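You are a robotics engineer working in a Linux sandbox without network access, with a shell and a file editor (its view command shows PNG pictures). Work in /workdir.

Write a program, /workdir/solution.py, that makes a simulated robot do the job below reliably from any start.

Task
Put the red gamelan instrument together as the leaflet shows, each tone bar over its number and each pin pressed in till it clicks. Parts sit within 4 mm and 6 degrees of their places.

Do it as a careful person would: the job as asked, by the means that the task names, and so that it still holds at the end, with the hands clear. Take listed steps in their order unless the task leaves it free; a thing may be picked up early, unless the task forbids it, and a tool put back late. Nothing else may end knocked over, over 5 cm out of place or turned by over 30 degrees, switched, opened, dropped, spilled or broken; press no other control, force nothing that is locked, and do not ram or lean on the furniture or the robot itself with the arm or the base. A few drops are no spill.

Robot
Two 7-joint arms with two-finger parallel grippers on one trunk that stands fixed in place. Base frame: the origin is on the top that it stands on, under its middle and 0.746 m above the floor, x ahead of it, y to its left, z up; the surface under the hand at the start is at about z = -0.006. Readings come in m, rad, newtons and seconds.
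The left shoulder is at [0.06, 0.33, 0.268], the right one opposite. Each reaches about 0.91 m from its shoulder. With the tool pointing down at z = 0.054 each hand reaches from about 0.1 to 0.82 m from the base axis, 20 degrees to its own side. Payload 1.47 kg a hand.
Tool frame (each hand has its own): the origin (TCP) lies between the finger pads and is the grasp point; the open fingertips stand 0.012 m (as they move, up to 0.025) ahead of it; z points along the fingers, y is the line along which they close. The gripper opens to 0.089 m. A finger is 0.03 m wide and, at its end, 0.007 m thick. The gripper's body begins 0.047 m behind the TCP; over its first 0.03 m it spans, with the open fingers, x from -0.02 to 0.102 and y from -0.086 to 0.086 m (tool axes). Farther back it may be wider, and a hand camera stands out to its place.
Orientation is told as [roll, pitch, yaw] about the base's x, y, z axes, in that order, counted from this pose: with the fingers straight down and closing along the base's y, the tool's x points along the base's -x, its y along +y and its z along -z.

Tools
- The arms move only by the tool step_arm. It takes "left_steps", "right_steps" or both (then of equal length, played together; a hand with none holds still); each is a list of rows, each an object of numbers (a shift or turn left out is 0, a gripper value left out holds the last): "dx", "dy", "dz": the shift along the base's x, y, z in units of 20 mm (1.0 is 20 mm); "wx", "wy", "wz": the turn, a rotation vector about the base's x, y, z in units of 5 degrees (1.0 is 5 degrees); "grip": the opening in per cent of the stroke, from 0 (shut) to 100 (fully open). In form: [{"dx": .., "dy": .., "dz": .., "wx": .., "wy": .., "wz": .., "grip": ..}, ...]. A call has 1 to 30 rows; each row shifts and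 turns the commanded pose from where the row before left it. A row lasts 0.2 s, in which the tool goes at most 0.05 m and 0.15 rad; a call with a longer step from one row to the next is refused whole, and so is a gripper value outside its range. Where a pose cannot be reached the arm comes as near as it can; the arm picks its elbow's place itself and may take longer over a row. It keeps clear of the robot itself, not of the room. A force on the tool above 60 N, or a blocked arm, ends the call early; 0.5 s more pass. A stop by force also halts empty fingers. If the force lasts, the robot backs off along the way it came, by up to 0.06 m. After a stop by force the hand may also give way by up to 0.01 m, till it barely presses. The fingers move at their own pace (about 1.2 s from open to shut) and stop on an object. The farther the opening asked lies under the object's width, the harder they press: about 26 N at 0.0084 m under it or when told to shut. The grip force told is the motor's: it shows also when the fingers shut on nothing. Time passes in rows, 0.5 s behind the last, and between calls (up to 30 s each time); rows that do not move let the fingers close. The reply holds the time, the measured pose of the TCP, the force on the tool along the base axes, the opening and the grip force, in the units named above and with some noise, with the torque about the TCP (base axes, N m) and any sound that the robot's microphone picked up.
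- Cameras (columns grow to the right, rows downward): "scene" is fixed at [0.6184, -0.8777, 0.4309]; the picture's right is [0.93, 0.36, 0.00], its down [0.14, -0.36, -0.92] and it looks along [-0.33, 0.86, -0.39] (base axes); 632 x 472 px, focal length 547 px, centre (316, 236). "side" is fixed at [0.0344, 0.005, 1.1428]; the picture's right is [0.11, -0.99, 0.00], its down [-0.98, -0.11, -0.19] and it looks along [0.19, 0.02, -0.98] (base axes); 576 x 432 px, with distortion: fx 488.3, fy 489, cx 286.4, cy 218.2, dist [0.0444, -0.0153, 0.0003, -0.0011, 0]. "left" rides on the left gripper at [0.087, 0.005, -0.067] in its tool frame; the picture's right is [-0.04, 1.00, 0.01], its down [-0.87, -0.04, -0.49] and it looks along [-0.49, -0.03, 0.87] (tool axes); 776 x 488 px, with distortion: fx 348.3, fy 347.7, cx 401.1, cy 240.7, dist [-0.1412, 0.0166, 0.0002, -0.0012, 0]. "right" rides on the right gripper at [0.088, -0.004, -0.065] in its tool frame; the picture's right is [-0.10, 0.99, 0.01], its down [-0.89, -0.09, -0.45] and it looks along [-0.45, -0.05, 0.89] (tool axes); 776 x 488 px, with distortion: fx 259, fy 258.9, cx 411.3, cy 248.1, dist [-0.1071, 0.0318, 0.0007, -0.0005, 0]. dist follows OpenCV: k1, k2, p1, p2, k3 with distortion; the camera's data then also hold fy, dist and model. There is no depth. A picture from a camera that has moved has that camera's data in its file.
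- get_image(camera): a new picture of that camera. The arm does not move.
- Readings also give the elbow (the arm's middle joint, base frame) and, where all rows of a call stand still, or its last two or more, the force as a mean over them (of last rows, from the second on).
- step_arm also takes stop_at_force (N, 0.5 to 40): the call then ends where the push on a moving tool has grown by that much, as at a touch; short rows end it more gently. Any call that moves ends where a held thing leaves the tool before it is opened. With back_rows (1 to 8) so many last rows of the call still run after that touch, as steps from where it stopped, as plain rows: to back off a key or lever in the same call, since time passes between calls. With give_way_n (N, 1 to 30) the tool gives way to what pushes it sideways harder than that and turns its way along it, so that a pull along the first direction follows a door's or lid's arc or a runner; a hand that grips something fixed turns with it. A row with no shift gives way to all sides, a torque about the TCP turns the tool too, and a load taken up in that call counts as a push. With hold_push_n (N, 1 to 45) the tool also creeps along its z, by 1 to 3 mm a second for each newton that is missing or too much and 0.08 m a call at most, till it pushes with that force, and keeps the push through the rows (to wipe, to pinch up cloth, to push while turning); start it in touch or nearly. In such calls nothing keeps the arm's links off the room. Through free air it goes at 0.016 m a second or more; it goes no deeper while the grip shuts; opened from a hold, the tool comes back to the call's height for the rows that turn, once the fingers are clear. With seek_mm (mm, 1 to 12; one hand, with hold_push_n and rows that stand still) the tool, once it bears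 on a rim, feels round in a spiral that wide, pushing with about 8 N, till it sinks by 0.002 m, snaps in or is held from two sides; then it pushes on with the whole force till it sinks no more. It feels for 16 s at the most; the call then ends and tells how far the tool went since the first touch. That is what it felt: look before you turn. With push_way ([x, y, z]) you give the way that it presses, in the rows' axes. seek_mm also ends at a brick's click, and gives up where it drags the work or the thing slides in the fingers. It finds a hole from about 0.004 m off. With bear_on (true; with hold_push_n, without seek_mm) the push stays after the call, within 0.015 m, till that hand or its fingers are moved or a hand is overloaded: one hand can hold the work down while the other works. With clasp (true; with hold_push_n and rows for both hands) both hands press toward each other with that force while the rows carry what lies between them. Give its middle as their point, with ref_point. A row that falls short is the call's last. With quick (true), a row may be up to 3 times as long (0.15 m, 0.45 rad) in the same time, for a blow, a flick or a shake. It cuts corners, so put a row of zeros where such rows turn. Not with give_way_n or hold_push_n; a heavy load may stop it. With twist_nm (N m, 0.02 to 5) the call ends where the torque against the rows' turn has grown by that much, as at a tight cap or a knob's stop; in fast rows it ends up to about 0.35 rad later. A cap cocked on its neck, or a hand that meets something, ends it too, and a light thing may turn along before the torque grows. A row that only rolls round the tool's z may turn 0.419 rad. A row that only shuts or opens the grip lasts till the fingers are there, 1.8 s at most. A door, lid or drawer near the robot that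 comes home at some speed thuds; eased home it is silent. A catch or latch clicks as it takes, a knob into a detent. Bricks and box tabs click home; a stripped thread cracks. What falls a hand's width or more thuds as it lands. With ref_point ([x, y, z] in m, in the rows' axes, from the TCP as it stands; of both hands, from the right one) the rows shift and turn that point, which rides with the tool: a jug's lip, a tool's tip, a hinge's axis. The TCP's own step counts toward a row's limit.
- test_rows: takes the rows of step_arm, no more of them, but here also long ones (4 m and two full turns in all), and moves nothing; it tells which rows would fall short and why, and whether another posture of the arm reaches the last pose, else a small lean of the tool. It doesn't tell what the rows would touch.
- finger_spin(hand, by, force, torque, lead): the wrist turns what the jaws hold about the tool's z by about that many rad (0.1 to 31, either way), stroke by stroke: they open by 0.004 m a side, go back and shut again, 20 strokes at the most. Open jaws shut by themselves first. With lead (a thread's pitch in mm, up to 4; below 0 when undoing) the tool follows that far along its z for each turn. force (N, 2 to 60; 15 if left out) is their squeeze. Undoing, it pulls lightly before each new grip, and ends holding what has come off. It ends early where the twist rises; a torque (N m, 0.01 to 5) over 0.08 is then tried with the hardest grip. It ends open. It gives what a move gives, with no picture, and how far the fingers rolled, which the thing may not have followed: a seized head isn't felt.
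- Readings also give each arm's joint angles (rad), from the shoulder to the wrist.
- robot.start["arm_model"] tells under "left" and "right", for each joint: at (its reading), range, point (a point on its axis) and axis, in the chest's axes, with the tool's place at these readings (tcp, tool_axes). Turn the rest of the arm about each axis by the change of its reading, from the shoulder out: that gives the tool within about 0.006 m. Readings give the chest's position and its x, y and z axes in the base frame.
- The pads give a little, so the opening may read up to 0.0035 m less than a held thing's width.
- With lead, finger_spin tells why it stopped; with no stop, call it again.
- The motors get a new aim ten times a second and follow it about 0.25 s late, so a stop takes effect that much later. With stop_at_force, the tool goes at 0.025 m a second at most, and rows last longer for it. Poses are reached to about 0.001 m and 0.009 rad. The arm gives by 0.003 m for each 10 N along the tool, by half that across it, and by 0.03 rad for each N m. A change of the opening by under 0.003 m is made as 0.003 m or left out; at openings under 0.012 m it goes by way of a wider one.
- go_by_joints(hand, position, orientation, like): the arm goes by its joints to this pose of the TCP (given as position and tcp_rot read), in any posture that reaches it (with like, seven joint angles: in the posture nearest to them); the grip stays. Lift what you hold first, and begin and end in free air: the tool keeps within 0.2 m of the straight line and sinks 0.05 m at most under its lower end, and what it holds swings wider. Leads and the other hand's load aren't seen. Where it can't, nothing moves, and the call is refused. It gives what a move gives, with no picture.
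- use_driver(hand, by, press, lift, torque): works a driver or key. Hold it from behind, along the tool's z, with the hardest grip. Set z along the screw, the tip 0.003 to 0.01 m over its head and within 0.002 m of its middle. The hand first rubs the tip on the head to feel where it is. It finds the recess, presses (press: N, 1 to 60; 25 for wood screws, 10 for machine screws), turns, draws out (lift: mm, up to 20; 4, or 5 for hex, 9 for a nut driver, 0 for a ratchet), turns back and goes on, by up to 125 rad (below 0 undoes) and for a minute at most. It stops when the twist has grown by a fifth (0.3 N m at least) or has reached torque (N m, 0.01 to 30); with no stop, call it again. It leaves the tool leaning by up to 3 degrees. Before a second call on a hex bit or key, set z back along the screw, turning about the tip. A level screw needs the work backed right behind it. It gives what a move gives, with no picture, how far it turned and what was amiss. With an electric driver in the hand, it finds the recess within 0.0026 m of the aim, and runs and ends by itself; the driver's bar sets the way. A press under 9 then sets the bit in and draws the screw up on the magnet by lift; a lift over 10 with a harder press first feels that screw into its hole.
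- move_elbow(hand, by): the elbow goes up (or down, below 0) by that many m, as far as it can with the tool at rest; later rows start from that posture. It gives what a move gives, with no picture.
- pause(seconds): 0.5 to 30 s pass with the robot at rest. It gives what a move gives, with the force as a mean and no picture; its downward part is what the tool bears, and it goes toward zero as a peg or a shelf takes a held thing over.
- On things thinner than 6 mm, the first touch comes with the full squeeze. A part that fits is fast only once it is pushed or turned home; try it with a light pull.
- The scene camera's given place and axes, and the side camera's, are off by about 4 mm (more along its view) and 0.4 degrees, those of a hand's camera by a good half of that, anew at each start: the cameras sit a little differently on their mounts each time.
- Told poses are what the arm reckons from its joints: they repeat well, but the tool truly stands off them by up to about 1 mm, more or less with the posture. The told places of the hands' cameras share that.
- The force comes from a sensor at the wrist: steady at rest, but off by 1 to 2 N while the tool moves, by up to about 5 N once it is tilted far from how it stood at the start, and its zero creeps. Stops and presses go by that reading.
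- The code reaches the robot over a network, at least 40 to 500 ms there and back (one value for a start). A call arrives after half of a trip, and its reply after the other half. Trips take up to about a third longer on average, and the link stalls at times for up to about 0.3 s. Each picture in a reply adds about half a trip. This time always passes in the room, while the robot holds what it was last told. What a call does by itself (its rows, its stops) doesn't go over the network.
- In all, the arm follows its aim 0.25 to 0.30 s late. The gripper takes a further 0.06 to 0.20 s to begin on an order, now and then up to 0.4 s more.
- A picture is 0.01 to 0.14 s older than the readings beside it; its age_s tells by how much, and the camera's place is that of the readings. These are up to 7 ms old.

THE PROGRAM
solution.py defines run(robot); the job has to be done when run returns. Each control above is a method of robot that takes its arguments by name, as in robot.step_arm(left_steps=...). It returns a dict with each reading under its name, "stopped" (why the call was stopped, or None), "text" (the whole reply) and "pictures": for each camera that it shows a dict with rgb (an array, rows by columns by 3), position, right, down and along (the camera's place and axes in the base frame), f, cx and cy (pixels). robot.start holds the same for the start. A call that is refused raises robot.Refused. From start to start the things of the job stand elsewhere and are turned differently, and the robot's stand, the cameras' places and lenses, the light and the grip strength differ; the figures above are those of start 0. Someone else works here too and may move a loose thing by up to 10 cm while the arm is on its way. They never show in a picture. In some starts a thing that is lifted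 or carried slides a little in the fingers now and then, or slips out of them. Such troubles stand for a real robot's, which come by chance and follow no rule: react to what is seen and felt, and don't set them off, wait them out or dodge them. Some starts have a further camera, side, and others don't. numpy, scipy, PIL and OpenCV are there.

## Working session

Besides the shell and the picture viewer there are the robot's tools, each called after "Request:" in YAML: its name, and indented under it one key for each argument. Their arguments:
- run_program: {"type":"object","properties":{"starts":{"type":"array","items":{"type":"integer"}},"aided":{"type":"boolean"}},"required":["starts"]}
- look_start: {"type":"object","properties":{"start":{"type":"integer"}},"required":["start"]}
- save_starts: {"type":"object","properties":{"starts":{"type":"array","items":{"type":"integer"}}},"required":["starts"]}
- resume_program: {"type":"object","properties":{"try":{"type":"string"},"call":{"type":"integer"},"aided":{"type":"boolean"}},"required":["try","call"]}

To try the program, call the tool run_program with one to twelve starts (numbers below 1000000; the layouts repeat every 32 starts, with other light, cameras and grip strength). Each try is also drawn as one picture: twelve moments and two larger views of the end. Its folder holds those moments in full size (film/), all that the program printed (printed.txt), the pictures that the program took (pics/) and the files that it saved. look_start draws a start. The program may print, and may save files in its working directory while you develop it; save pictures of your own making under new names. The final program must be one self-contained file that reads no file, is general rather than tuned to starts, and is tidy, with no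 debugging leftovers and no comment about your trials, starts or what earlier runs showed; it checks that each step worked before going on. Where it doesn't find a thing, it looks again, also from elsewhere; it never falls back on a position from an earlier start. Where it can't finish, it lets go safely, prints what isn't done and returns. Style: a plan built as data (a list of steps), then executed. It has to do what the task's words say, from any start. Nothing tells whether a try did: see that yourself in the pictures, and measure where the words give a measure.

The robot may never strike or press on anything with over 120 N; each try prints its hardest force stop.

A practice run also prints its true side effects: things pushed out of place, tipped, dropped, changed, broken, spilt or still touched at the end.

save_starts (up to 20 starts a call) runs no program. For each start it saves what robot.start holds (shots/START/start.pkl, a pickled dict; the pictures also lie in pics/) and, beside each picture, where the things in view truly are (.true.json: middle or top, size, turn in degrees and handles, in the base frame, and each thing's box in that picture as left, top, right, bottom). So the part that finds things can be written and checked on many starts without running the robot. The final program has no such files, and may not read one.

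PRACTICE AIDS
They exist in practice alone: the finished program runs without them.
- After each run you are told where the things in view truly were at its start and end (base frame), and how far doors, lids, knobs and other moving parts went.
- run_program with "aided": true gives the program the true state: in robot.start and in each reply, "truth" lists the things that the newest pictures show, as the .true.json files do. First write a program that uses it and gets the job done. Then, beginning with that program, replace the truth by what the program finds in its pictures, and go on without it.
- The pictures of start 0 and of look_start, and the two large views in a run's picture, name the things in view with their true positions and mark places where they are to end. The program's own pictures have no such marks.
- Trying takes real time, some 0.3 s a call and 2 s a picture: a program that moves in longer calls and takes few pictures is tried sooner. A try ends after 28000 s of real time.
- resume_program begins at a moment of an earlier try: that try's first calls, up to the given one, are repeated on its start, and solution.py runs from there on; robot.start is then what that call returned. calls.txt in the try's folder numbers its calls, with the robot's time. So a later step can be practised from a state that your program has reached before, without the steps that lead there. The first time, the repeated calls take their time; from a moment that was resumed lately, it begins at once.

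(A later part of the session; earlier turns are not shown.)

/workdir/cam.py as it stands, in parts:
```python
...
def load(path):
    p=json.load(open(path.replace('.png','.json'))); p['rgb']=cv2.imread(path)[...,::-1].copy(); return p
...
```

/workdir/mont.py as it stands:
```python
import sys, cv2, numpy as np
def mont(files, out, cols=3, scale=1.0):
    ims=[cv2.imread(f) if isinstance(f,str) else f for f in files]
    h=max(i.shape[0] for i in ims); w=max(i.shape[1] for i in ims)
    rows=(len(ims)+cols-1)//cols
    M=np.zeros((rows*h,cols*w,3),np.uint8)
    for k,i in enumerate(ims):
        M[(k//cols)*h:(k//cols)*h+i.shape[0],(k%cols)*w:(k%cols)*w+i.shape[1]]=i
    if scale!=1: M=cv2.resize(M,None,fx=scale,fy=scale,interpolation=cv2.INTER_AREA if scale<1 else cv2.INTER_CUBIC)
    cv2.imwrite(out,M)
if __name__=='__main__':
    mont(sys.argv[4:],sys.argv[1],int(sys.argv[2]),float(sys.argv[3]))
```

```bash
cd /workdir; R=$(ls -d runs/* | tail -1); cut -c1-600 $R/out.txt; python3 - <<E
import pickle
from mont import mont
L=pickle.load(open('$R/log.pkl','rb'))
mont([L[i]['rgb'][...,::-1] for i in (0,2,3,4,7,9)],'v/a.png',3,0.6)
E
```

```text
[ True] [[ 0.54 -0.75  0.    2.64  0.8   0.87 -1.51]]
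left 2.0 [ 0.54 -0.75  0.    2.64  0.8   0.87 -1.51] [ 0.01  0.   -0.01  0.   -0.01 -0.    0.01] None
[False  True] [[ 0.4  -0.83  0.    2.6   0.79  1.04 -3.1 ]
 [ 0.4  -0.83  0.    2.6   0.79  1.04  0.04]]
right 5.5 [ 0.4  -0.83  0.    2.6   0.79  1.04  0.04] [ 0.01 -0.   -0.    0.   -0.01 -0.01  0.01] None
giver left 8.5 [0.3277, 0.0143, 0.284] F [-0.4, 0.3, 0.5] w 0.0053 0.1 {}
every row is in reach
20mm right 9.9 [0.3237, -0.0431, 0.3113] F [-0.2, 0.1, 0.4] w 0.0316 0.0 {}
moved 0.0050 right 11.2 [0.3247, -0.0395, 0.3079] F [0.2, 0.5, 0.3] w 0.0316 0.1 {}
moved 0.0056 right 12.6 [0.3235, -0.0352, 0.3041] F [-0.2, 0.0, 0.4] w 0.0316 0.0 {}
moved 0.0061 right 14.0 [0.3249, -0.031, 0.2998] F [-0.3, 0.0, -0.2] w 0.0316 0.1 {}
moved 0.0045 right 15.4 [0.3252, -0.0277, 0.2967] F [0.3, -1.3, 1.6] w 0.0316 0.0 {}
back right 16.8 [0.3125, -0.1124, 0.3789] F [0.1, 0.1, 0.3] w 0.0316 0.1 {}
[ True] [[ 0.54 -0.75  0.    2.64  0.8   0.87  1.63]]
left 21.0 [ 0.54 -0.75  0.    2.64  0.8   0.87  1.63] [ 0.   -0.    0.    0.   -0.01 -0.01  0.  ] None
[ True False] [[ 0.4  -0.83  0.    2.6   0.79  1.04  0.04]
 [ 0.4  -0.83  0.    2.6   0.79  1.04 -3.1 ]]
right 21.9 [ 0.4  -0.83  0.    2.6   0.79  1.04  0.04] [ 0.01  0.   -0.01 -0.   -0.01 -0.    0.  ] None
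giver left 23.7 [0.3282, 0.0137, 0.2836] F [-0.2, -0.3, 0.2] w 0.0053 0.0 {}
every row is in reach
20mm right 25.1 [0.3236, -0.0432, 0.3124] F [0.0, -0.4, -0.1] w 0.0316 0.1 {}
moved 0.0062 right 26.5 [0.3235, -0.039, 0.3077] F [0.0, 0.3, 0.1] w 0.0316 0.1 {}
moved 0.0055 right 27.9 [0.3244, -0.0353, 0.3037] F [0.0, 0.1, 0.8] w 0.0316 0.0 {}
moved 0.0054 right 29.2 [0.3247, -0.0312, 0.3001] F [0.0, -0.2, 0.2] w 0.0316 0.1 {}
moved 0.0054 right 30.6 [0.3254, -0.0273, 0.2964] F [-1.1, -2.1, 1.8] w 0.0316 0.0 {}
back right 32.0 [0.3121, -0.1122, 0.3798] F [0.2, 0.0, 0.3] w 0.0316 0.0 {}
```

View /workdir/v/a.png

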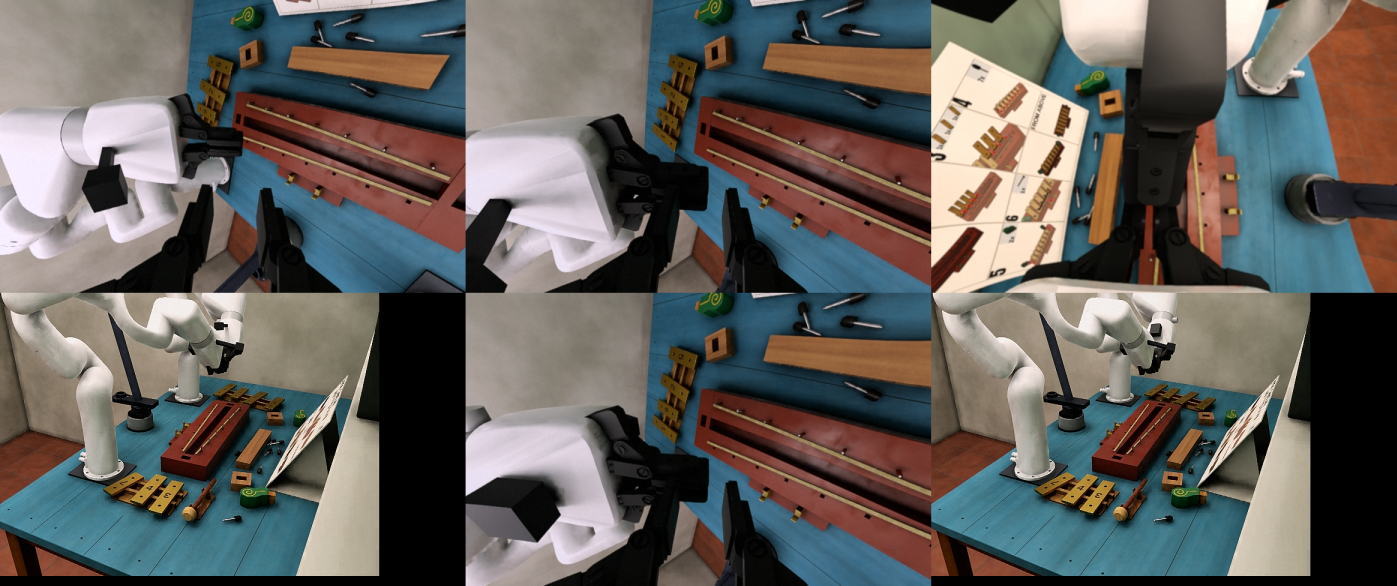

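```bash
cd /workdir; cat src/00* src/10* exp/e3.py > solution.py
```

```text
(no output)
```

Request:
run_program:
  starts: [0,2,7,10,12,14,17,18,22,28,29,31]
  aided: true

```text
start 0: the program ran to its end; ended at 45 s after 34 calls; force stops 0; side effects: none; picture: runs/008_start0/film.png
truly, at the start (base frame, m): saron trough middle [0.297, 0.015, 0.035], turned -89.0 degrees; tone bar middle [0.277, -0.403, 0.019], turned 180.0 degrees; tone bar middle [0.152, 0.414, 0.017], turned 179.0 degrees; tone bar middle [0.334, -0.412, 0.019], turned 1.0 degrees; tone bar middle [0.304, 0.417, 0.017], turned 0.0 degrees; tone bar middle [0.233, 0.411, 0.017], turned -12.0 degrees; tone bar middle [0.375, 0.445, 0.017], turned -3.0 degrees; tone bar middle [0.21, -0.392, 0.019], turned 176.0 degrees; end scroll middle [0.512, 0.3, 0.015], turned -77.0 degrees; end scroll middle [0.474, -0.193, 0.051], turned 112.0 degrees; wooden mallet middle [0.437, -0.363, 0.024], turned -108.0 degrees; bar pin middle [0.595, 0.387, 0.002], turned -128.0 degrees; bar pin middle [0.168, 0.026, 0.002], turned -86.0 degrees; bar pin middle [0.498, 0.433, 0.002], turned 137.0 degrees; bar pin middle [0.5, -0.058, 0.002], turned -115.0 degrees; bar pin middle [0.416, 0.051, 0.002], turned -159.0 degrees
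truly, at the end (base frame, m): saron trough middle [0.297, 0.015, 0.035], turned -89.0 degrees; tone bar middle [0.277, -0.403, 0.019], turned 180.0 degrees; tone bar middle [0.152, 0.414, 0.017], turned 179.0 degrees; tone bar middle [0.334, -0.412, 0.019], turned 1.0 degrees; tone bar middle [0.304, 0.417, 0.017], turned 0.0 degrees; tone bar middle [0.233, 0.411, 0.017], turned -12.0 degrees; tone bar middle [0.375, 0.445, 0.017], turned -3.0 degrees; tone bar middle [0.21, -0.392, 0.019], turned 176.0 degrees; end scroll middle [0.512, 0.3, 0.015], turned -77.0 degrees; end scroll middle [0.474, -0.193, 0.051], turned 112.0 degrees; wooden mallet middle [0.437, -0.363, 0.024], turned -108.0 degrees; bar pin middle [0.595, 0.387, 0.002], turned -128.0 degrees; bar pin middle [0.168, 0.026, 0.002], turned -86.0 degrees; bar pin middle [0.498, 0.433, 0.002], turned 137.0 degrees; bar pin middle [0.5, -0.058, 0.002], turned -115.0 degrees; bar pin middle [0.416, 0.051, 0.002], turned -159.0 degrees
real 46.28014874458313 981.5337703227997

start 2: the program ran to its end; ended at 43 s after 34 calls; force stops 0; side effects: none; picture: runs/008_start2/film.png
truly, at the start (base frame, m): saron trough middle [0.288, -0.2, 0.033], turned -90.0 degrees; tone bar middle [0.29, -0.572, 0.018], turned 173.0 degrees; tone bar middle [0.36, 0.205, 0.017], turned -2.0 degrees; tone bar middle [0.142, 0.169, 0.017], turned -174.0 degrees; tone bar middle [0.271, 0.205, 0.017], turned 17.0 degrees; tone bar middle [0.367, -0.591, 0.018], turned -2.0 degrees; tone bar middle [0.213, 0.192, 0.017], turned -169.0 degrees; tone bar middle [0.222, -0.561, 0.018], turned 158.0 degrees; end scroll middle [0.537, 0.119, 0.014], turned -29.0 degrees; end scroll middle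 [0.578, -0.488, 0.014], turned -79.0 degrees; wooden mallet middle [0.45, -0.589, 0.023], turned -98.0 degrees; bar pin middle [0.505, -0.161, 0.001], turned -121.0 degrees; bar pin middle [0.503, -0.226, 0.001], turned 82.0 degrees; bar pin middle [0.515, -0.069, 0.001], turned 104.0 degrees; bar pin middle [0.416, -0.076, 0.001], turned 140.0 degrees; bar pin middle [0.458, -0.34, 0.001], turned 14.0 degrees
truly, at the end (base frame, m): saron trough middle [0.288, -0.2, 0.033], turned -90.0 degrees; tone bar middle [0.29, -0.572, 0.018], turned 173.0 degrees; tone bar middle [0.36, 0.205, 0.017], turned -2.0 degrees; tone bar middle [0.142, 0.169, 0.017], turned -174.0 degrees; tone bar middle [0.271, 0.205, 0.017], turned 17.0 degrees; tone bar middle [0.367, -0.591, 0.018], turned -2.0 degrees; tone bar middle [0.213, 0.192, 0.017], turned -169.0 degrees; tone bar middle [0.222, -0.561, 0.018], turned 158.0 degrees; end scroll middle [0.537, 0.119, 0.014], turned -29.0 degrees; end scroll middle [0.578, -0.488, 0.014], turned -79.0 degrees; wooden mallet middle [0.45, -0.589, 0.023], turned -98.0 degrees; bar pin middle [0.505, -0.161, 0.001], turned -121.0 degrees; bar pin middle [0.503, -0.226, 0.001], turned 82.0 degrees; bar pin middle [0.515, -0.069, 0.001], turned 104.0 degrees; bar pin middle [0.416, -0.076, 0.001], turned 140.0 degrees; bar pin middle [0.458, -0.34, 0.001], turned 14.0 degrees
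real 44.40180325508118 958.1724770069122

start 7: the program ran to its end; ended at 41 s after 34 calls; force stops 0; side effects: none; picture: runs/008_start7/film.png
truly, at the start (base frame, m): saron trough middle [0.272, -0.006, 0.034], turned -89.0 degrees; tone bar middle [0.194, 0.446, 0.018], turned 171.0 degrees; tone bar middle [0.349, 0.407, 0.018], turned -14.0 degrees; tone bar middle [0.319, -0.396, 0.018], turned -178.0 degrees; tone bar middle [0.257, -0.384, 0.018], turned -2.0 degrees; tone bar middle [0.44, 0.379, 0.018], turned 169.0 degrees; tone bar middle [0.267, 0.433, 0.018], turned 174.0 degrees; tone bar middle [0.176, -0.392, 0.018], turned 161.0 degrees; end scroll middle [0.567, 0.284, 0.015], turned -14.0 degrees; end scroll middle [0.549, -0.297, 0.015], turned -82.0 degrees; wooden mallet middle [0.411, -0.366, 0.024], turned -92.0 degrees; bar pin middle [0.513, -0.125, 0.002], turned 30.0 degrees; bar pin middle [0.51, -0.015, 0.002], turned -103.0 degrees; bar pin middle [0.504, 0.057, 0.002], turned -19.0 degrees; bar pin middle [0.422, -0.049, 0.002], turned 74.0 degrees; bar pin middle [0.541, 0.018, 0.002], turned 16.0 degrees
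truly, at the end (base frame, m): saron trough middle [0.272, -0.006, 0.034], turned -89.0 degrees; tone bar middle [0.194, 0.446, 0.018], turned 171.0 degrees; tone bar middle [0.349, 0.407, 0.018], turned -14.0 degrees; tone bar middle [0.319, -0.396, 0.018], turned -178.0 degrees; tone bar middle [0.257, -0.384, 0.018], turned -2.0 degrees; tone bar middle [0.44, 0.379, 0.018], turned 169.0 degrees; tone bar middle [0.267, 0.433, 0.018], turned 174.0 degrees; tone bar middle [0.176, -0.392, 0.018], turned 161.0 degrees; end scroll middle [0.567, 0.284, 0.015], turned -14.0 degrees; end scroll middle [0.549, -0.297, 0.015], turned -82.0 degrees; wooden mallet middle [0.411, -0.366, 0.024], turned -92.0 degrees; bar pin middle [0.513, -0.125, 0.002], turned 30.0 degrees; bar pin middle [0.51, -0.015, 0.002], turned -103.0 degrees; bar pin middle [0.504, 0.057, 0.002], turned -19.0 degrees; bar pin middle [0.422, -0.049, 0.002], turned 74.0 degrees; bar pin middle [0.541, 0.018, 0.002], turned 16.0 degrees
real 41.38843536376953 0.19676613807678223

start 10: the program ran to its end; ended at 54 s after 34 calls; force stops 0; side effects: none; picture: runs/008_start10/film.png
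truly, at the start (base frame, m): saron trough middle [0.313, 0.007, 0.039], turned -83.0 degrees; tone bar middle [0.332, 0.391, 0.022], turned -158.0 degrees; tone bar middle [0.19, 0.363, 0.022], turned -176.0 degrees; tone bar middle [0.379, -0.369, 0.021], turned -176.0 degrees; tone bar middle [0.317, -0.375, 0.021], turned -168.0 degrees; tone bar middle [0.268, 0.378, 0.022], turned 16.0 degrees; tone bar middle [0.254, -0.397, 0.021], turned 11.0 degrees; tone bar middle [0.414, 0.421, 0.022], turned 24.0 degrees; end scroll middle [0.558, 0.318, 0.019], turned 174.0 degrees; end scroll middle [0.501, -0.199, 0.054], turned 101.0 degrees; wooden mallet middle [0.463, -0.471, 0.011], turned 3.0 degrees; bar pin middle [0.513, -0.032, 0.021], turned 171.0 degrees; bar pin middle [0.116, 0.003, 0.006], turned -88.0 degrees; bar pin middle [0.539, -0.06, 0.006], turned 80.0 degrees; bar pin middle [0.558, -0.105, 0.006], turned -165.0 degrees; bar pin middle [0.549, 0.062, 0.006], turned 154.0 degrees
truly, at the end (base frame, m): saron trough middle [0.313, 0.007, 0.039], turned -83.0 degrees; tone bar middle [0.332, 0.391, 0.022], turned -158.0 degrees; tone bar middle [0.19, 0.363, 0.022], turned -176.0 degrees; tone bar middle [0.379, -0.369, 0.021], turned -176.0 degrees; tone bar middle [0.317, -0.375, 0.021], turned -168.0 degrees; tone bar middle [0.268, 0.378, 0.022], turned 16.0 degrees; tone bar middle [0.254, -0.397, 0.021], turned 11.0 degrees; tone bar middle [0.414, 0.421, 0.022], turned 24.0 degrees; end scroll middle [0.558, 0.318, 0.019], turned 174.0 degrees; end scroll middle [0.501, -0.199, 0.054], turned 101.0 degrees; wooden mallet middle [0.463, -0.471, 0.011], turned 3.0 degrees; bar pin middle [0.513, -0.032, 0.021], turned 171.0 degrees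; bar pin middle [0.116, 0.003, 0.006], turned -88.0 degrees; bar pin middle [0.539, -0.06, 0.006], turned 80.0 degrees; bar pin middle [0.558, -0.105, 0.006], turned -165.0 degrees; bar pin middle [0.549, 0.062, 0.006], turned 154.0 degrees
real 48.43767833709717 999.4024908542633

start 12: the program ran to its end; ended at 44 s after 34 calls; force stops 0; side effects: none; picture: runs/008_start12/film.png
truly, at the start (base frame, m): saron trough middle [0.269, 0.181, 0.035], turned -87.0 degrees; tone bar middle [0.199, 0.564, 0.022], turned -21.0 degrees; tone bar middle [0.148, 0.586, 0.022], turned 154.0 degrees; tone bar middle [0.278, -0.207, 0.024], turned 178.0 degrees; tone bar middle [0.296, 0.562, 0.022], turned -6.0 degrees; tone bar middle [0.365, -0.202, 0.024], turned -3.0 degrees; tone bar middle [0.397, 0.562, 0.022], turned -33.0 degrees; tone bar middle [0.225, -0.209, 0.024], turned -5.0 degrees; end scroll middle [0.573, 0.498, 0.018], turned -35.0 degrees; end scroll middle [0.567, -0.118, 0.018], turned 114.0 degrees; wooden mallet middle [0.119, -0.115, 0.011], turned -75.0 degrees; bar pin middle [0.485, 0.362, 0.006], turned 32.0 degrees; bar pin middle [0.494, 0.145, 0.006], turned 65.0 degrees; bar pin middle [0.397, 0.05, 0.006], turned 93.0 degrees; bar pin middle [0.396, 0.163, 0.006], turned -92.0 degrees; bar pin middle [0.348, 0.472, 0.006], turned -6.0 degrees
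truly, at the end (base frame, m): saron trough middle [0.269, 0.181, 0.035], turned -87.0 degrees; tone bar middle [0.199, 0.564, 0.022], turned -21.0 degrees; tone bar middle [0.148, 0.586, 0.022], turned 154.0 degrees; tone bar middle [0.278, -0.207, 0.024], turned 178.0 degrees; tone bar middle [0.296, 0.562, 0.022], turned -6.0 degrees; tone bar middle [0.365, -0.202, 0.024], turned -3.0 degrees; tone bar middle [0.397, 0.562, 0.022], turned -33.0 degrees; tone bar middle [0.225, -0.209, 0.024], turned -5.0 degrees; end scroll middle [0.573, 0.498, 0.018], turned -35.0 degrees; end scroll middle [0.567, -0.118, 0.018], turned 114.0 degrees; wooden mallet middle [0.119, -0.115, 0.011], turned -75.0 degrees; bar pin middle [0.485, 0.362, 0.006], turned 32.0 degrees; bar pin middle [0.494, 0.145, 0.006], turned 65.0 degrees; bar pin middle [0.397, 0.05, 0.006], turned 93.0 degrees; bar pin middle [0.396, 0.163, 0.006], turned -92.0 degrees; bar pin middle [0.348, 0.472, 0.006], turned -6.0 degrees
real 46.84390139579773 980.2246406078339

start 14: the program ran to its end; ended at 46 s after 34 calls; force stops 0; side effects: none; picture: runs/008_start14/film.png
truly, at the start (base frame, m): saron trough middle [0.335, -0.172, 0.034], turned -85.0 degrees; tone bar middle [0.235, 0.165, 0.022], turned -10.0 degrees; tone bar middle [0.383, -0.608, 0.02], turned -14.0 degrees; tone bar middle [0.316, 0.143, 0.022], turned -15.0 degrees; tone bar middle [0.085, 0.174, 0.022], turned -22.0 degrees; tone bar middle [0.441, -0.64, 0.02], turned 174.0 degrees; tone bar middle [0.301, -0.607, 0.02], turned 6.0 degrees; tone bar middle [0.174, 0.163, 0.022], turned -6.0 degrees; end scroll middle [0.46, 0.002, 0.048], turned -84.0 degrees; end scroll middle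 [0.671, -0.515, 0.016], turned 167.0 degrees; wooden mallet middle [0.561, -0.558, 0.024], turned -113.0 degrees; bar pin middle [0.184, -0.08, 0.004], turned 106.0 degrees; bar pin middle [0.504, 0.092, 0.004], turned -86.0 degrees; bar pin middle [0.554, -0.139, 0.004], turned 149.0 degrees; bar pin middle [0.537, -0.081, 0.004], turned -85.0 degrees; bar pin middle [0.566, -0.206, 0.004], turned 66.0 degrees
truly, at the end (base frame, m): saron trough middle [0.335, -0.172, 0.034], turned -85.0 degrees; tone bar middle [0.235, 0.165, 0.022], turned -10.0 degrees; tone bar middle [0.383, -0.608, 0.02], turned -14.0 degrees; tone bar middle [0.316, 0.143, 0.022], turned -15.0 degrees; tone bar middle [0.085, 0.174, 0.022], turned -22.0 degrees; tone bar middle [0.441, -0.64, 0.02], turned 174.0 degrees; tone bar middle [0.301, -0.607, 0.02], turned 6.0 degrees; tone bar middle [0.174, 0.163, 0.022], turned -6.0 degrees; end scroll middle [0.46, 0.002, 0.048], turned -84.0 degrees; end scroll middle [0.671, -0.515, 0.016], turned 167.0 degrees; wooden mallet middle [0.561, -0.558, 0.024], turned -113.0 degrees; bar pin middle [0.184, -0.08, 0.004], turned 106.0 degrees; bar pin middle [0.504, 0.092, 0.004], turned -86.0 degrees; bar pin middle [0.554, -0.139, 0.004], turned 149.0 degrees; bar pin middle [0.537, -0.081, 0.004], turned -85.0 degrees; bar pin middle [0.566, -0.206, 0.004], turned 66.0 degrees
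real 46.49960780143738 956.6235127449036

start 17: the program ran to its end; ended at 41 s after 34 calls; force stops 0; side effects: none; picture: runs/008_start17/film.png
truly, at the start (base frame, m): saron trough middle [0.316, -0.177, 0.029], turned -84.0 degrees; tone bar middle [0.225, 0.182, 0.014], turned -156.0 degrees; tone bar middle [0.36, 0.248, 0.014], turned -156.0 degrees; tone bar middle [0.343, -0.579, 0.015], turned 161.0 degrees; tone bar middle [0.282, 0.216, 0.014], turned 34.0 degrees; tone bar middle [0.422, 0.286, 0.014], turned 9.0 degrees; tone bar middle [0.412, -0.594, 0.015], turned -14.0 degrees; tone bar middle [0.265, -0.549, 0.015], turned 5.0 degrees; end scroll middle [0.573, 0.13, 0.01], turned 165.0 degrees; end scroll middle [0.172, -0.286, 0.01], turned -168.0 degrees; wooden mallet middle [0.499, -0.506, 0.019], turned -79.0 degrees; bar pin middle [0.533, -0.114, -0.002], turned 91.0 degrees; bar pin middle [0.475, -0.09, 0.021], turned -84.0 degrees; bar pin middle [0.437, -0.115, -0.002], turned 152.0 degrees; bar pin middle [0.534, -0.149, -0.002], turned 144.0 degrees; bar pin middle [0.421, -0.44, -0.002], turned 17.0 degrees
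truly, at the end (base frame, m): saron trough middle [0.316, -0.177, 0.029], turned -84.0 degrees; tone bar middle [0.225, 0.182, 0.014], turned -156.0 degrees; tone bar middle [0.36, 0.248, 0.014], turned -156.0 degrees; tone bar middle [0.343, -0.579, 0.015], turned 161.0 degrees; tone bar middle [0.282, 0.216, 0.014], turned 34.0 degrees; tone bar middle [0.422, 0.286, 0.014], turned 9.0 degrees; tone bar middle [0.412, -0.594, 0.015], turned -14.0 degrees; tone bar middle [0.265, -0.549, 0.015], turned 5.0 degrees; end scroll middle [0.573, 0.13, 0.01], turned 165.0 degrees; end scroll middle [0.172, -0.286, 0.01], turned -168.0 degrees; wooden mallet middle [0.499, -0.506, 0.019], turned -79.0 degrees; bar pin middle [0.533, -0.114, -0.002], turned 91.0 degrees; bar pin middle [0.475, -0.09, 0.021], turned -84.0 degrees; bar pin middle [0.437, -0.115, -0.002], turned 152.0 degrees; bar pin middle [0.534, -0.149, -0.002], turned 144.0 degrees; bar pin middle [0.421, -0.44, -0.002], turned 17.0 degrees
real 41.57369303703308 6.150704860687256

start 18: the program ran to its end; ended at 46 s after 34 calls; force stops 0; side effects: none; picture: runs/008_start18/film.png
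truly, at the start (base frame, m): saron trough middle [0.252, 0.122, 0.037], turned -86.0 degrees; tone bar middle [0.3, -0.229, 0.022], turned 168.0 degrees; tone bar middle [0.168, 0.517, 0.022], turned -165.0 degrees; tone bar middle [0.034, 0.473, 0.022], turned 14.0 degrees; tone bar middle [0.234, 0.527, 0.022], turned -154.0 degrees; tone bar middle [0.362, -0.255, 0.022], turned -10.0 degrees; tone bar middle [0.105, 0.491, 0.022], turned -166.0 degrees; tone bar middle [0.231, -0.235, 0.022], turned 162.0 degrees; end scroll middle [0.354, 0.523, 0.018], turned -168.0 degrees; end scroll middle [0.573, -0.226, 0.018], turned -148.0 degrees; wooden mallet middle [0.489, -0.207, 0.027], turned -85.0 degrees; bar pin middle [0.394, 0.02, 0.005], turned -22.0 degrees; bar pin middle [0.383, 0.213, 0.005], turned 90.0 degrees; bar pin middle [0.102, 0.127, 0.005], turned -73.0 degrees; bar pin middle [0.441, 0.446, 0.005], turned -145.0 degrees; bar pin middle [0.483, 0.065, 0.005], turned 77.0 degrees
truly, at the end (base frame, m): saron trough middle [0.252, 0.122, 0.037], turned -86.0 degrees; tone bar middle [0.3, -0.229, 0.022], turned 168.0 degrees; tone bar middle [0.168, 0.517, 0.022], turned -165.0 degrees; tone bar middle [0.034, 0.473, 0.022], turned 14.0 degrees; tone bar middle [0.234, 0.527, 0.022], turned -154.0 degrees; tone bar middle [0.362, -0.255, 0.022], turned -10.0 degrees; tone bar middle [0.105, 0.491, 0.022], turned -166.0 degrees; tone bar middle [0.231, -0.235, 0.022], turned 162.0 degrees; end scroll middle [0.354, 0.523, 0.018], turned -168.0 degrees; end scroll middle [0.573, -0.226, 0.018], turned -148.0 degrees; wooden mallet middle [0.489, -0.207, 0.027], turned -85.0 degrees; bar pin middle [0.394, 0.02, 0.005], turned -22.0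 degrees; bar pin middle [0.383, 0.213, 0.005], turned 90.0 degrees; bar pin middle [0.102, 0.127, 0.005], turned -73.0 degrees; bar pin middle [0.441, 0.446, 0.005], turned -145.0 degrees; bar pin middle [0.483, 0.065, 0.005], turned 77.0 degrees
real 45.14531326293945 6.2437744140625

start 22: the program ran to its end; ended at 46 s after 34 calls; force stops 0; side effects: none; picture: runs/008_start22/film.png
truly, at the start (base frame, m): saron trough middle [0.252, 0.108, 0.035], turned -85.0 degrees; tone bar middle [0.365, -0.267, 0.023], turned -7.0 degrees; tone bar middle [0.212, 0.491, 0.02], turned 178.0 degrees; tone bar middle [0.302, -0.265, 0.023], turned -1.0 degrees; tone bar middle [0.28, 0.498, 0.02], turned -179.0 degrees; tone bar middle [0.174, -0.287, 0.023], turned 9.0 degrees; tone bar middle [0.225, -0.275, 0.023], turned -172.0 degrees; tone bar middle [0.143, 0.504, 0.02], turned 159.0 degrees; end scroll middle [0.382, 0.389, 0.017], turned 172.0 degrees; end scroll middle [0.016, -0.133, 0.017], turned -101.0 degrees; wooden mallet middle [0.392, -0.364, 0.01], turned 2.0 degrees; bar pin middle [0.383, 0.069, 0.005], turned -42.0 degrees; bar pin middle [0.466, 0.231, 0.005], turned 105.0 degrees; bar pin middle [0.478, 0.061, 0.005], turned -7.0 degrees; bar pin middle [0.57, -0.118, 0.005], turned 105.0 degrees; bar pin middle [0.471, 0.133, 0.005], turned 73.0 degrees
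truly, at the end (base frame, m): saron trough middle [0.252, 0.108, 0.035], turned -85.0 degrees; tone bar middle [0.365, -0.267, 0.023], turned -7.0 degrees; tone bar middle [0.212, 0.491, 0.02], turned 178.0 degrees; tone bar middle [0.302, -0.265, 0.023], turned -1.0 degrees; tone bar middle [0.28, 0.498, 0.02], turned -179.0 degrees; tone bar middle [0.174, -0.287, 0.023], turned 9.0 degrees; tone bar middle [0.225, -0.275, 0.023], turned -172.0 degrees; tone bar middle [0.143, 0.504, 0.02], turned 159.0 degrees; end scroll middle [0.382, 0.389, 0.017], turned 172.0 degrees; end scroll middle [0.016, -0.133, 0.017], turned -101.0 degrees; wooden mallet middle [0.392, -0.364, 0.01], turned 2.0 degrees; bar pin middle [0.383, 0.069, 0.005], turned -42.0 degrees; bar pin middle [0.466, 0.231, 0.005], turned 105.0 degrees; bar pin middle [0.478, 0.061, 0.005], turned -7.0 degrees; bar pin middle [0.57, -0.118, 0.005], turned 105.0 degrees; bar pin middle [0.471, 0.133, 0.005], turned 73.0 degrees
real 47.57736277580261 957.1420617103577

start 28: the program ran to its end; ended at 53 s after 34 calls; force stops 0; side effects: none; picture: runs/008_start28/film.png
truly, at the start (base frame, m): saron trough middle [0.315, 0.194, 0.03], turned -85.0 degrees; tone bar middle [0.247, 0.56, 0.014], turned -155.0 degrees; tone bar middle [0.121, 0.543, 0.014], turned 22.0 degrees; tone bar middle [0.325, -0.173, 0.015], turned 27.0 degrees; tone bar middle [0.274, -0.19, 0.015], turned 25.0 degrees; tone bar middle [0.197, 0.54, 0.014], turned -153.0 degrees; tone bar middle [0.396, -0.149, 0.015], turned -147.0 degrees; tone bar middle [0.308, 0.59, 0.014], turned -160.0 degrees; end scroll middle [0.631, 0.499, 0.011], turned -89.0 degrees; end scroll middle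 [0.682, -0.115, 0.011], turned -30.0 degrees; wooden mallet middle [0.551, -0.261, 0.004], turned -174.0 degrees; bar pin middle [0.519, 0.332, -0.001], turned 18.0 degrees; bar pin middle [0.535, 0.087, -0.001], turned -155.0 degrees; bar pin middle [0.528, 0.242, -0.001], turned -59.0 degrees; bar pin middle [0.664, -0.071, -0.001], turned 136.0 degrees; bar pin middle [0.451, 0.202, -0.001], turned -94.0 degrees
truly, at the end (base frame, m): saron trough middle [0.315, 0.194, 0.03], turned -85.0 degrees; tone bar middle [0.247, 0.56, 0.014], turned -155.0 degrees; tone bar middle [0.121, 0.543, 0.014], turned 22.0 degrees; tone bar middle [0.325, -0.173, 0.015], turned 27.0 degrees; tone bar middle [0.274, -0.19, 0.015], turned 25.0 degrees; tone bar middle [0.197, 0.54, 0.014], turned -153.0 degrees; tone bar middle [0.396, -0.149, 0.015], turned -147.0 degrees; tone bar middle [0.308, 0.59, 0.014], turned -160.0 degrees; end scroll middle [0.631, 0.499, 0.011], turned -89.0 degrees; end scroll middle [0.682, -0.115, 0.011], turned -30.0 degrees; wooden mallet middle [0.551, -0.261, 0.004], turned -174.0 degrees; bar pin middle [0.519, 0.332, -0.001], turned 18.0 degrees; bar pin middle [0.535, 0.087, -0.001], turned -155.0 degrees; bar pin middle [0.528, 0.242, -0.001], turned -59.0 degrees; bar pin middle [0.664, -0.071, -0.001], turned 136.0 degrees; bar pin middle [0.451, 0.202, -0.001], turned -94.0 degrees
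real 49.473549127578735 978.0819756984711

start 29: the program ran to its end; ended at 43 s after 34 calls; force stops 0; side effects: none; picture: runs/008_start29/film.png
truly, at the start (base frame, m): saron trough middle [0.289, 0.02, 0.038], turned -87.0 degrees; tone bar middle [0.314, 0.373, 0.024], turned 1.0 degrees; tone bar middle [0.302, -0.392, 0.021], turned -19.0 degrees; tone bar middle [0.437, 0.392, 0.024], turned 177.0 degrees; tone bar middle [0.373, 0.395, 0.024], turned 5.0 degrees; tone bar middle [0.241, 0.378, 0.024], turned -167.0 degrees; tone bar middle [0.374, -0.412, 0.021], turned -16.0 degrees; tone bar middle [0.231, -0.379, 0.021], turned -6.0 degrees; end scroll middle [0.025, 0.219, 0.019], turned 119.0 degrees; end scroll middle [0.463, -0.175, 0.054], turned 99.0 degrees; wooden mallet middle [0.597, -0.277, 0.011], turned -155.0 degrees; bar pin middle [0.558, 0.302, 0.006], turned 37.0 degrees; bar pin middle [0.498, -0.083, 0.006], turned 88.0 degrees; bar pin middle [0.529, -0.187, 0.006], turned -161.0 degrees; bar pin middle [0.462, -0.111, 0.006], turned -11.0 degrees; bar pin middle [0.424, 0.013, 0.006], turned -82.0 degrees
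truly, at the end (base frame, m): saron trough middle [0.289, 0.02, 0.038], turned -87.0 degrees; tone bar middle [0.314, 0.373, 0.024], turned 1.0 degrees; tone bar middle [0.302, -0.392, 0.021], turned -19.0 degrees; tone bar middle [0.437, 0.392, 0.024], turned 177.0 degrees; tone bar middle [0.373, 0.395, 0.024], turned 5.0 degrees; tone bar middle [0.241, 0.378, 0.024], turned -167.0 degrees; tone bar middle [0.374, -0.412, 0.021], turned -16.0 degrees; tone bar middle [0.231, -0.379, 0.021], turned -6.0 degrees; end scroll middle [0.025, 0.219, 0.019], turned 119.0 degrees; end scroll middle [0.463, -0.175, 0.054], turned 99.0 degrees; wooden mallet middle [0.597, -0.277, 0.011], turned -155.0 degrees; bar pin middle [0.558, 0.302, 0.006], turned 37.0 degrees; bar pin middle [0.498, -0.083, 0.006], turned 88.0 degrees; bar pin middle [0.529, -0.187, 0.006], turned -161.0 degrees; bar pin middle [0.462, -0.111, 0.006], turned -11.0 degrees; bar pin middle [0.424, 0.013, 0.006], turned -82.0 degrees
real 44.5738959312439 982.0102577209473

start 31: the program ran to its end; ended at 60 s after 34 calls; force stops 0; side effects: none; picture: runs/008_start31/film.png
truly, at the start (base frame, m): saron trough middle [0.311, 0.205, 0.037], turned -96.0 degrees; tone bar middle [0.174, 0.585, 0.024], turned -178.0 degrees; tone bar middle [0.192, -0.207, 0.025], turned 178.0 degrees; tone bar middle [0.326, 0.588, 0.024], turned 170.0 degrees; tone bar middle [0.267, -0.218, 0.025], turned 163.0 degrees; tone bar middle [0.126, -0.215, 0.025], turned -175.0 degrees; tone bar middle [0.395, 0.595, 0.024], turned -173.0 degrees; tone bar middle [0.271, 0.595, 0.024], turned 175.0 degrees; end scroll middle [0.509, 0.452, 0.019], turned -125.0 degrees; end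 scroll middle [0.591, -0.107, 0.019], turned 75.0 degrees; wooden mallet middle [0.362, -0.165, 0.027], turned -90.0 degrees; bar pin middle [0.606, 0.552, 0.007], turned 54.0 degrees; bar pin middle [0.523, 0.336, 0.007], turned 29.0 degrees; bar pin middle [0.479, -0.105, 0.007], turned -171.0 degrees; bar pin middle [0.146, 0.114, 0.007], turned -130.0 degrees; bar pin middle [0.515, 0.118, 0.007], turned 140.0 degrees
truly, at the end (base frame, m): saron trough middle [0.311, 0.205, 0.037], turned -96.0 degrees; tone bar middle [0.174, 0.585, 0.024], turned -178.0 degrees; tone bar middle [0.192, -0.207, 0.025], turned 178.0 degrees; tone bar middle [0.326, 0.588, 0.024], turned 170.0 degrees; tone bar middle [0.267, -0.218, 0.025], turned 163.0 degrees; tone bar middle [0.126, -0.215, 0.025], turned -175.0 degrees; tone bar middle [0.395, 0.595, 0.024], turned -173.0 degrees; tone bar middle [0.271, 0.595, 0.024], turned 175.0 degrees; end scroll middle [0.509, 0.452, 0.019], turned -125.0 degrees; end scroll middle [0.591, -0.107, 0.019], turned 75.0 degrees; wooden mallet middle [0.362, -0.165, 0.027], turned -90.0 degrees; bar pin middle [0.606, 0.552, 0.007], turned 54.0 degrees; bar pin middle [0.523, 0.336, 0.007], turned 29.0 degrees; bar pin middle [0.479, -0.105, 0.007], turned -171.0 degrees; bar pin middle [0.146, 0.114, 0.007], turned -130.0 degrees; bar pin middle [0.515, 0.118, 0.007], turned 140.0 degrees
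real 56.499966859817505 957.812833070755
```

```bash
cd /workdir && ls . src exp && cat src/00_geometry.py
```

```text
.:
cam.py
exp
mont.py
pics
runs
shots
solution.py
src
start0
tru.py
v

exp:
e2.py
e3.py
e4.py
lib.py
x.py

src:
00_geometry.py
10_arm.py
import itertools

import cv2
import numpy as np
from scipy import ndimage
from scipy.spatial import ConvexHull
from scipy.spatial.transform import Rotation

MM = 0.001
HANDS = ("left", "right")
OTHER = {"left": "right", "right": "left"}
EX, EY, EZ = np.eye(3)


class Setback(Exception):
    """A step did not work out; it may be tried again."""


# --------------------------------------------------------------------------
# Geometry. Poses are 4 x 4 matrices; all helpers take stacks of them, too.
# --------------------------------------------------------------------------

def norm(v):
    return np.linalg.norm(v, axis=-1)


def unit(v):
    v = np.asarray(v, float)
    return v / np.maximum(norm(v), 1e-12)[..., None]


def pose(rot=np.eye(3), at=(0, 0, 0)):
    rot, at = np.asarray(rot), np.asarray(at)
    out = np.zeros(np.broadcast_shapes(rot.shape[:-2], at.shape[:-1]) + (4, 4))
    out[..., :3, :3], out[..., :3, 3], out[..., 3, 3] = rot, at, 1
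    return out


def inv(frames):
    return np.linalg.inv(frames)


def carry(frames, points):
    """Points given in the frames, told in the frames' parent."""
    return np.asarray(points) @ np.swapaxes(frames[..., :3, :3], -1, -2) + (
        frames[..., None, :3, 3] if np.ndim(points) > 1 else frames[..., :3, 3])


def shifted(frames, by):
    return pose(at=by) @ frames


def turn(axis, angle):
    """Rotation matrices about unit axes."""
    k = np.cross(np.eye(3), np.asarray(axis, float)[..., None, :])
    angle = np.asarray(angle, float)[..., None, None]
    return np.eye(3) + np.sin(angle) * k + (1 - np.cos(angle)) * k @ k


def axes(z, x):
    """Rotation matrices with the given z axis and an x axis as near as can be to x."""
    z = unit(z)
    y = unit(np.cross(z, x))
    return np.stack(np.broadcast_arrays(np.cross(y, z), y, z), -1)


def nudge(twist):
    """The pose that shifts by twist[:3] and turns by the rotation vector twist[3:6]."""
    return pose(turn(unit(twist[..., 3:6]), norm(twist[..., 3:6])), twist[..., :3])


def heading(angle):
    return np.stack([np.cos(angle), np.sin(angle), np.zeros_like(angle)], -1)


def angle_between(a, b):
    trace = np.sum(a[..., :3, :3] * b[..., :3, :3], axis=(-1, -2))
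    return np.arccos(np.clip((trace - 1) / 2, -1, 1))


def combos(*values):
    """All combinations of the values, as one array for each argument."""
    return [g.ravel() for g in np.meshgrid(*values, indexing="ij")]


def around(count):
    return np.arange(count) * 2 * np.pi / count


def box(xs, ys, zs):
    return np.stack(combos(xs, ys, zs), 1).astype(float)


class Solid:
    """A convex body, given by points."""

    def __init__(self, points):
        hull = ConvexHull(points)
        self.corners = np.asarray(points)[hull.vertices]
        planes = np.unique(hull.equations.round(6), axis=0)
        self.normals, self.offsets = planes[:, :3], planes[:, 3]

    def distance(self, points):
        """A lower bound of the distance; below 0 inside."""
        return (points @ self.normals.T + self.offsets).max(-1)

    def hides(self, eye, points):
        at_eye = self.normals @ eye + self.offsets
        slope = points @ self.normals.T + self.offsets - at_eye
        cross = -at_eye / np.where(np.abs(slope) < 1e-9, 1e-9, slope)
        enter = np.where(slope < 0, cross, 0).max(-1)
        leave = np.where(slope >= 0, cross, 1).min(-1)
        return np.maximum(enter, 0) < np.minimum(leave, 1)
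```

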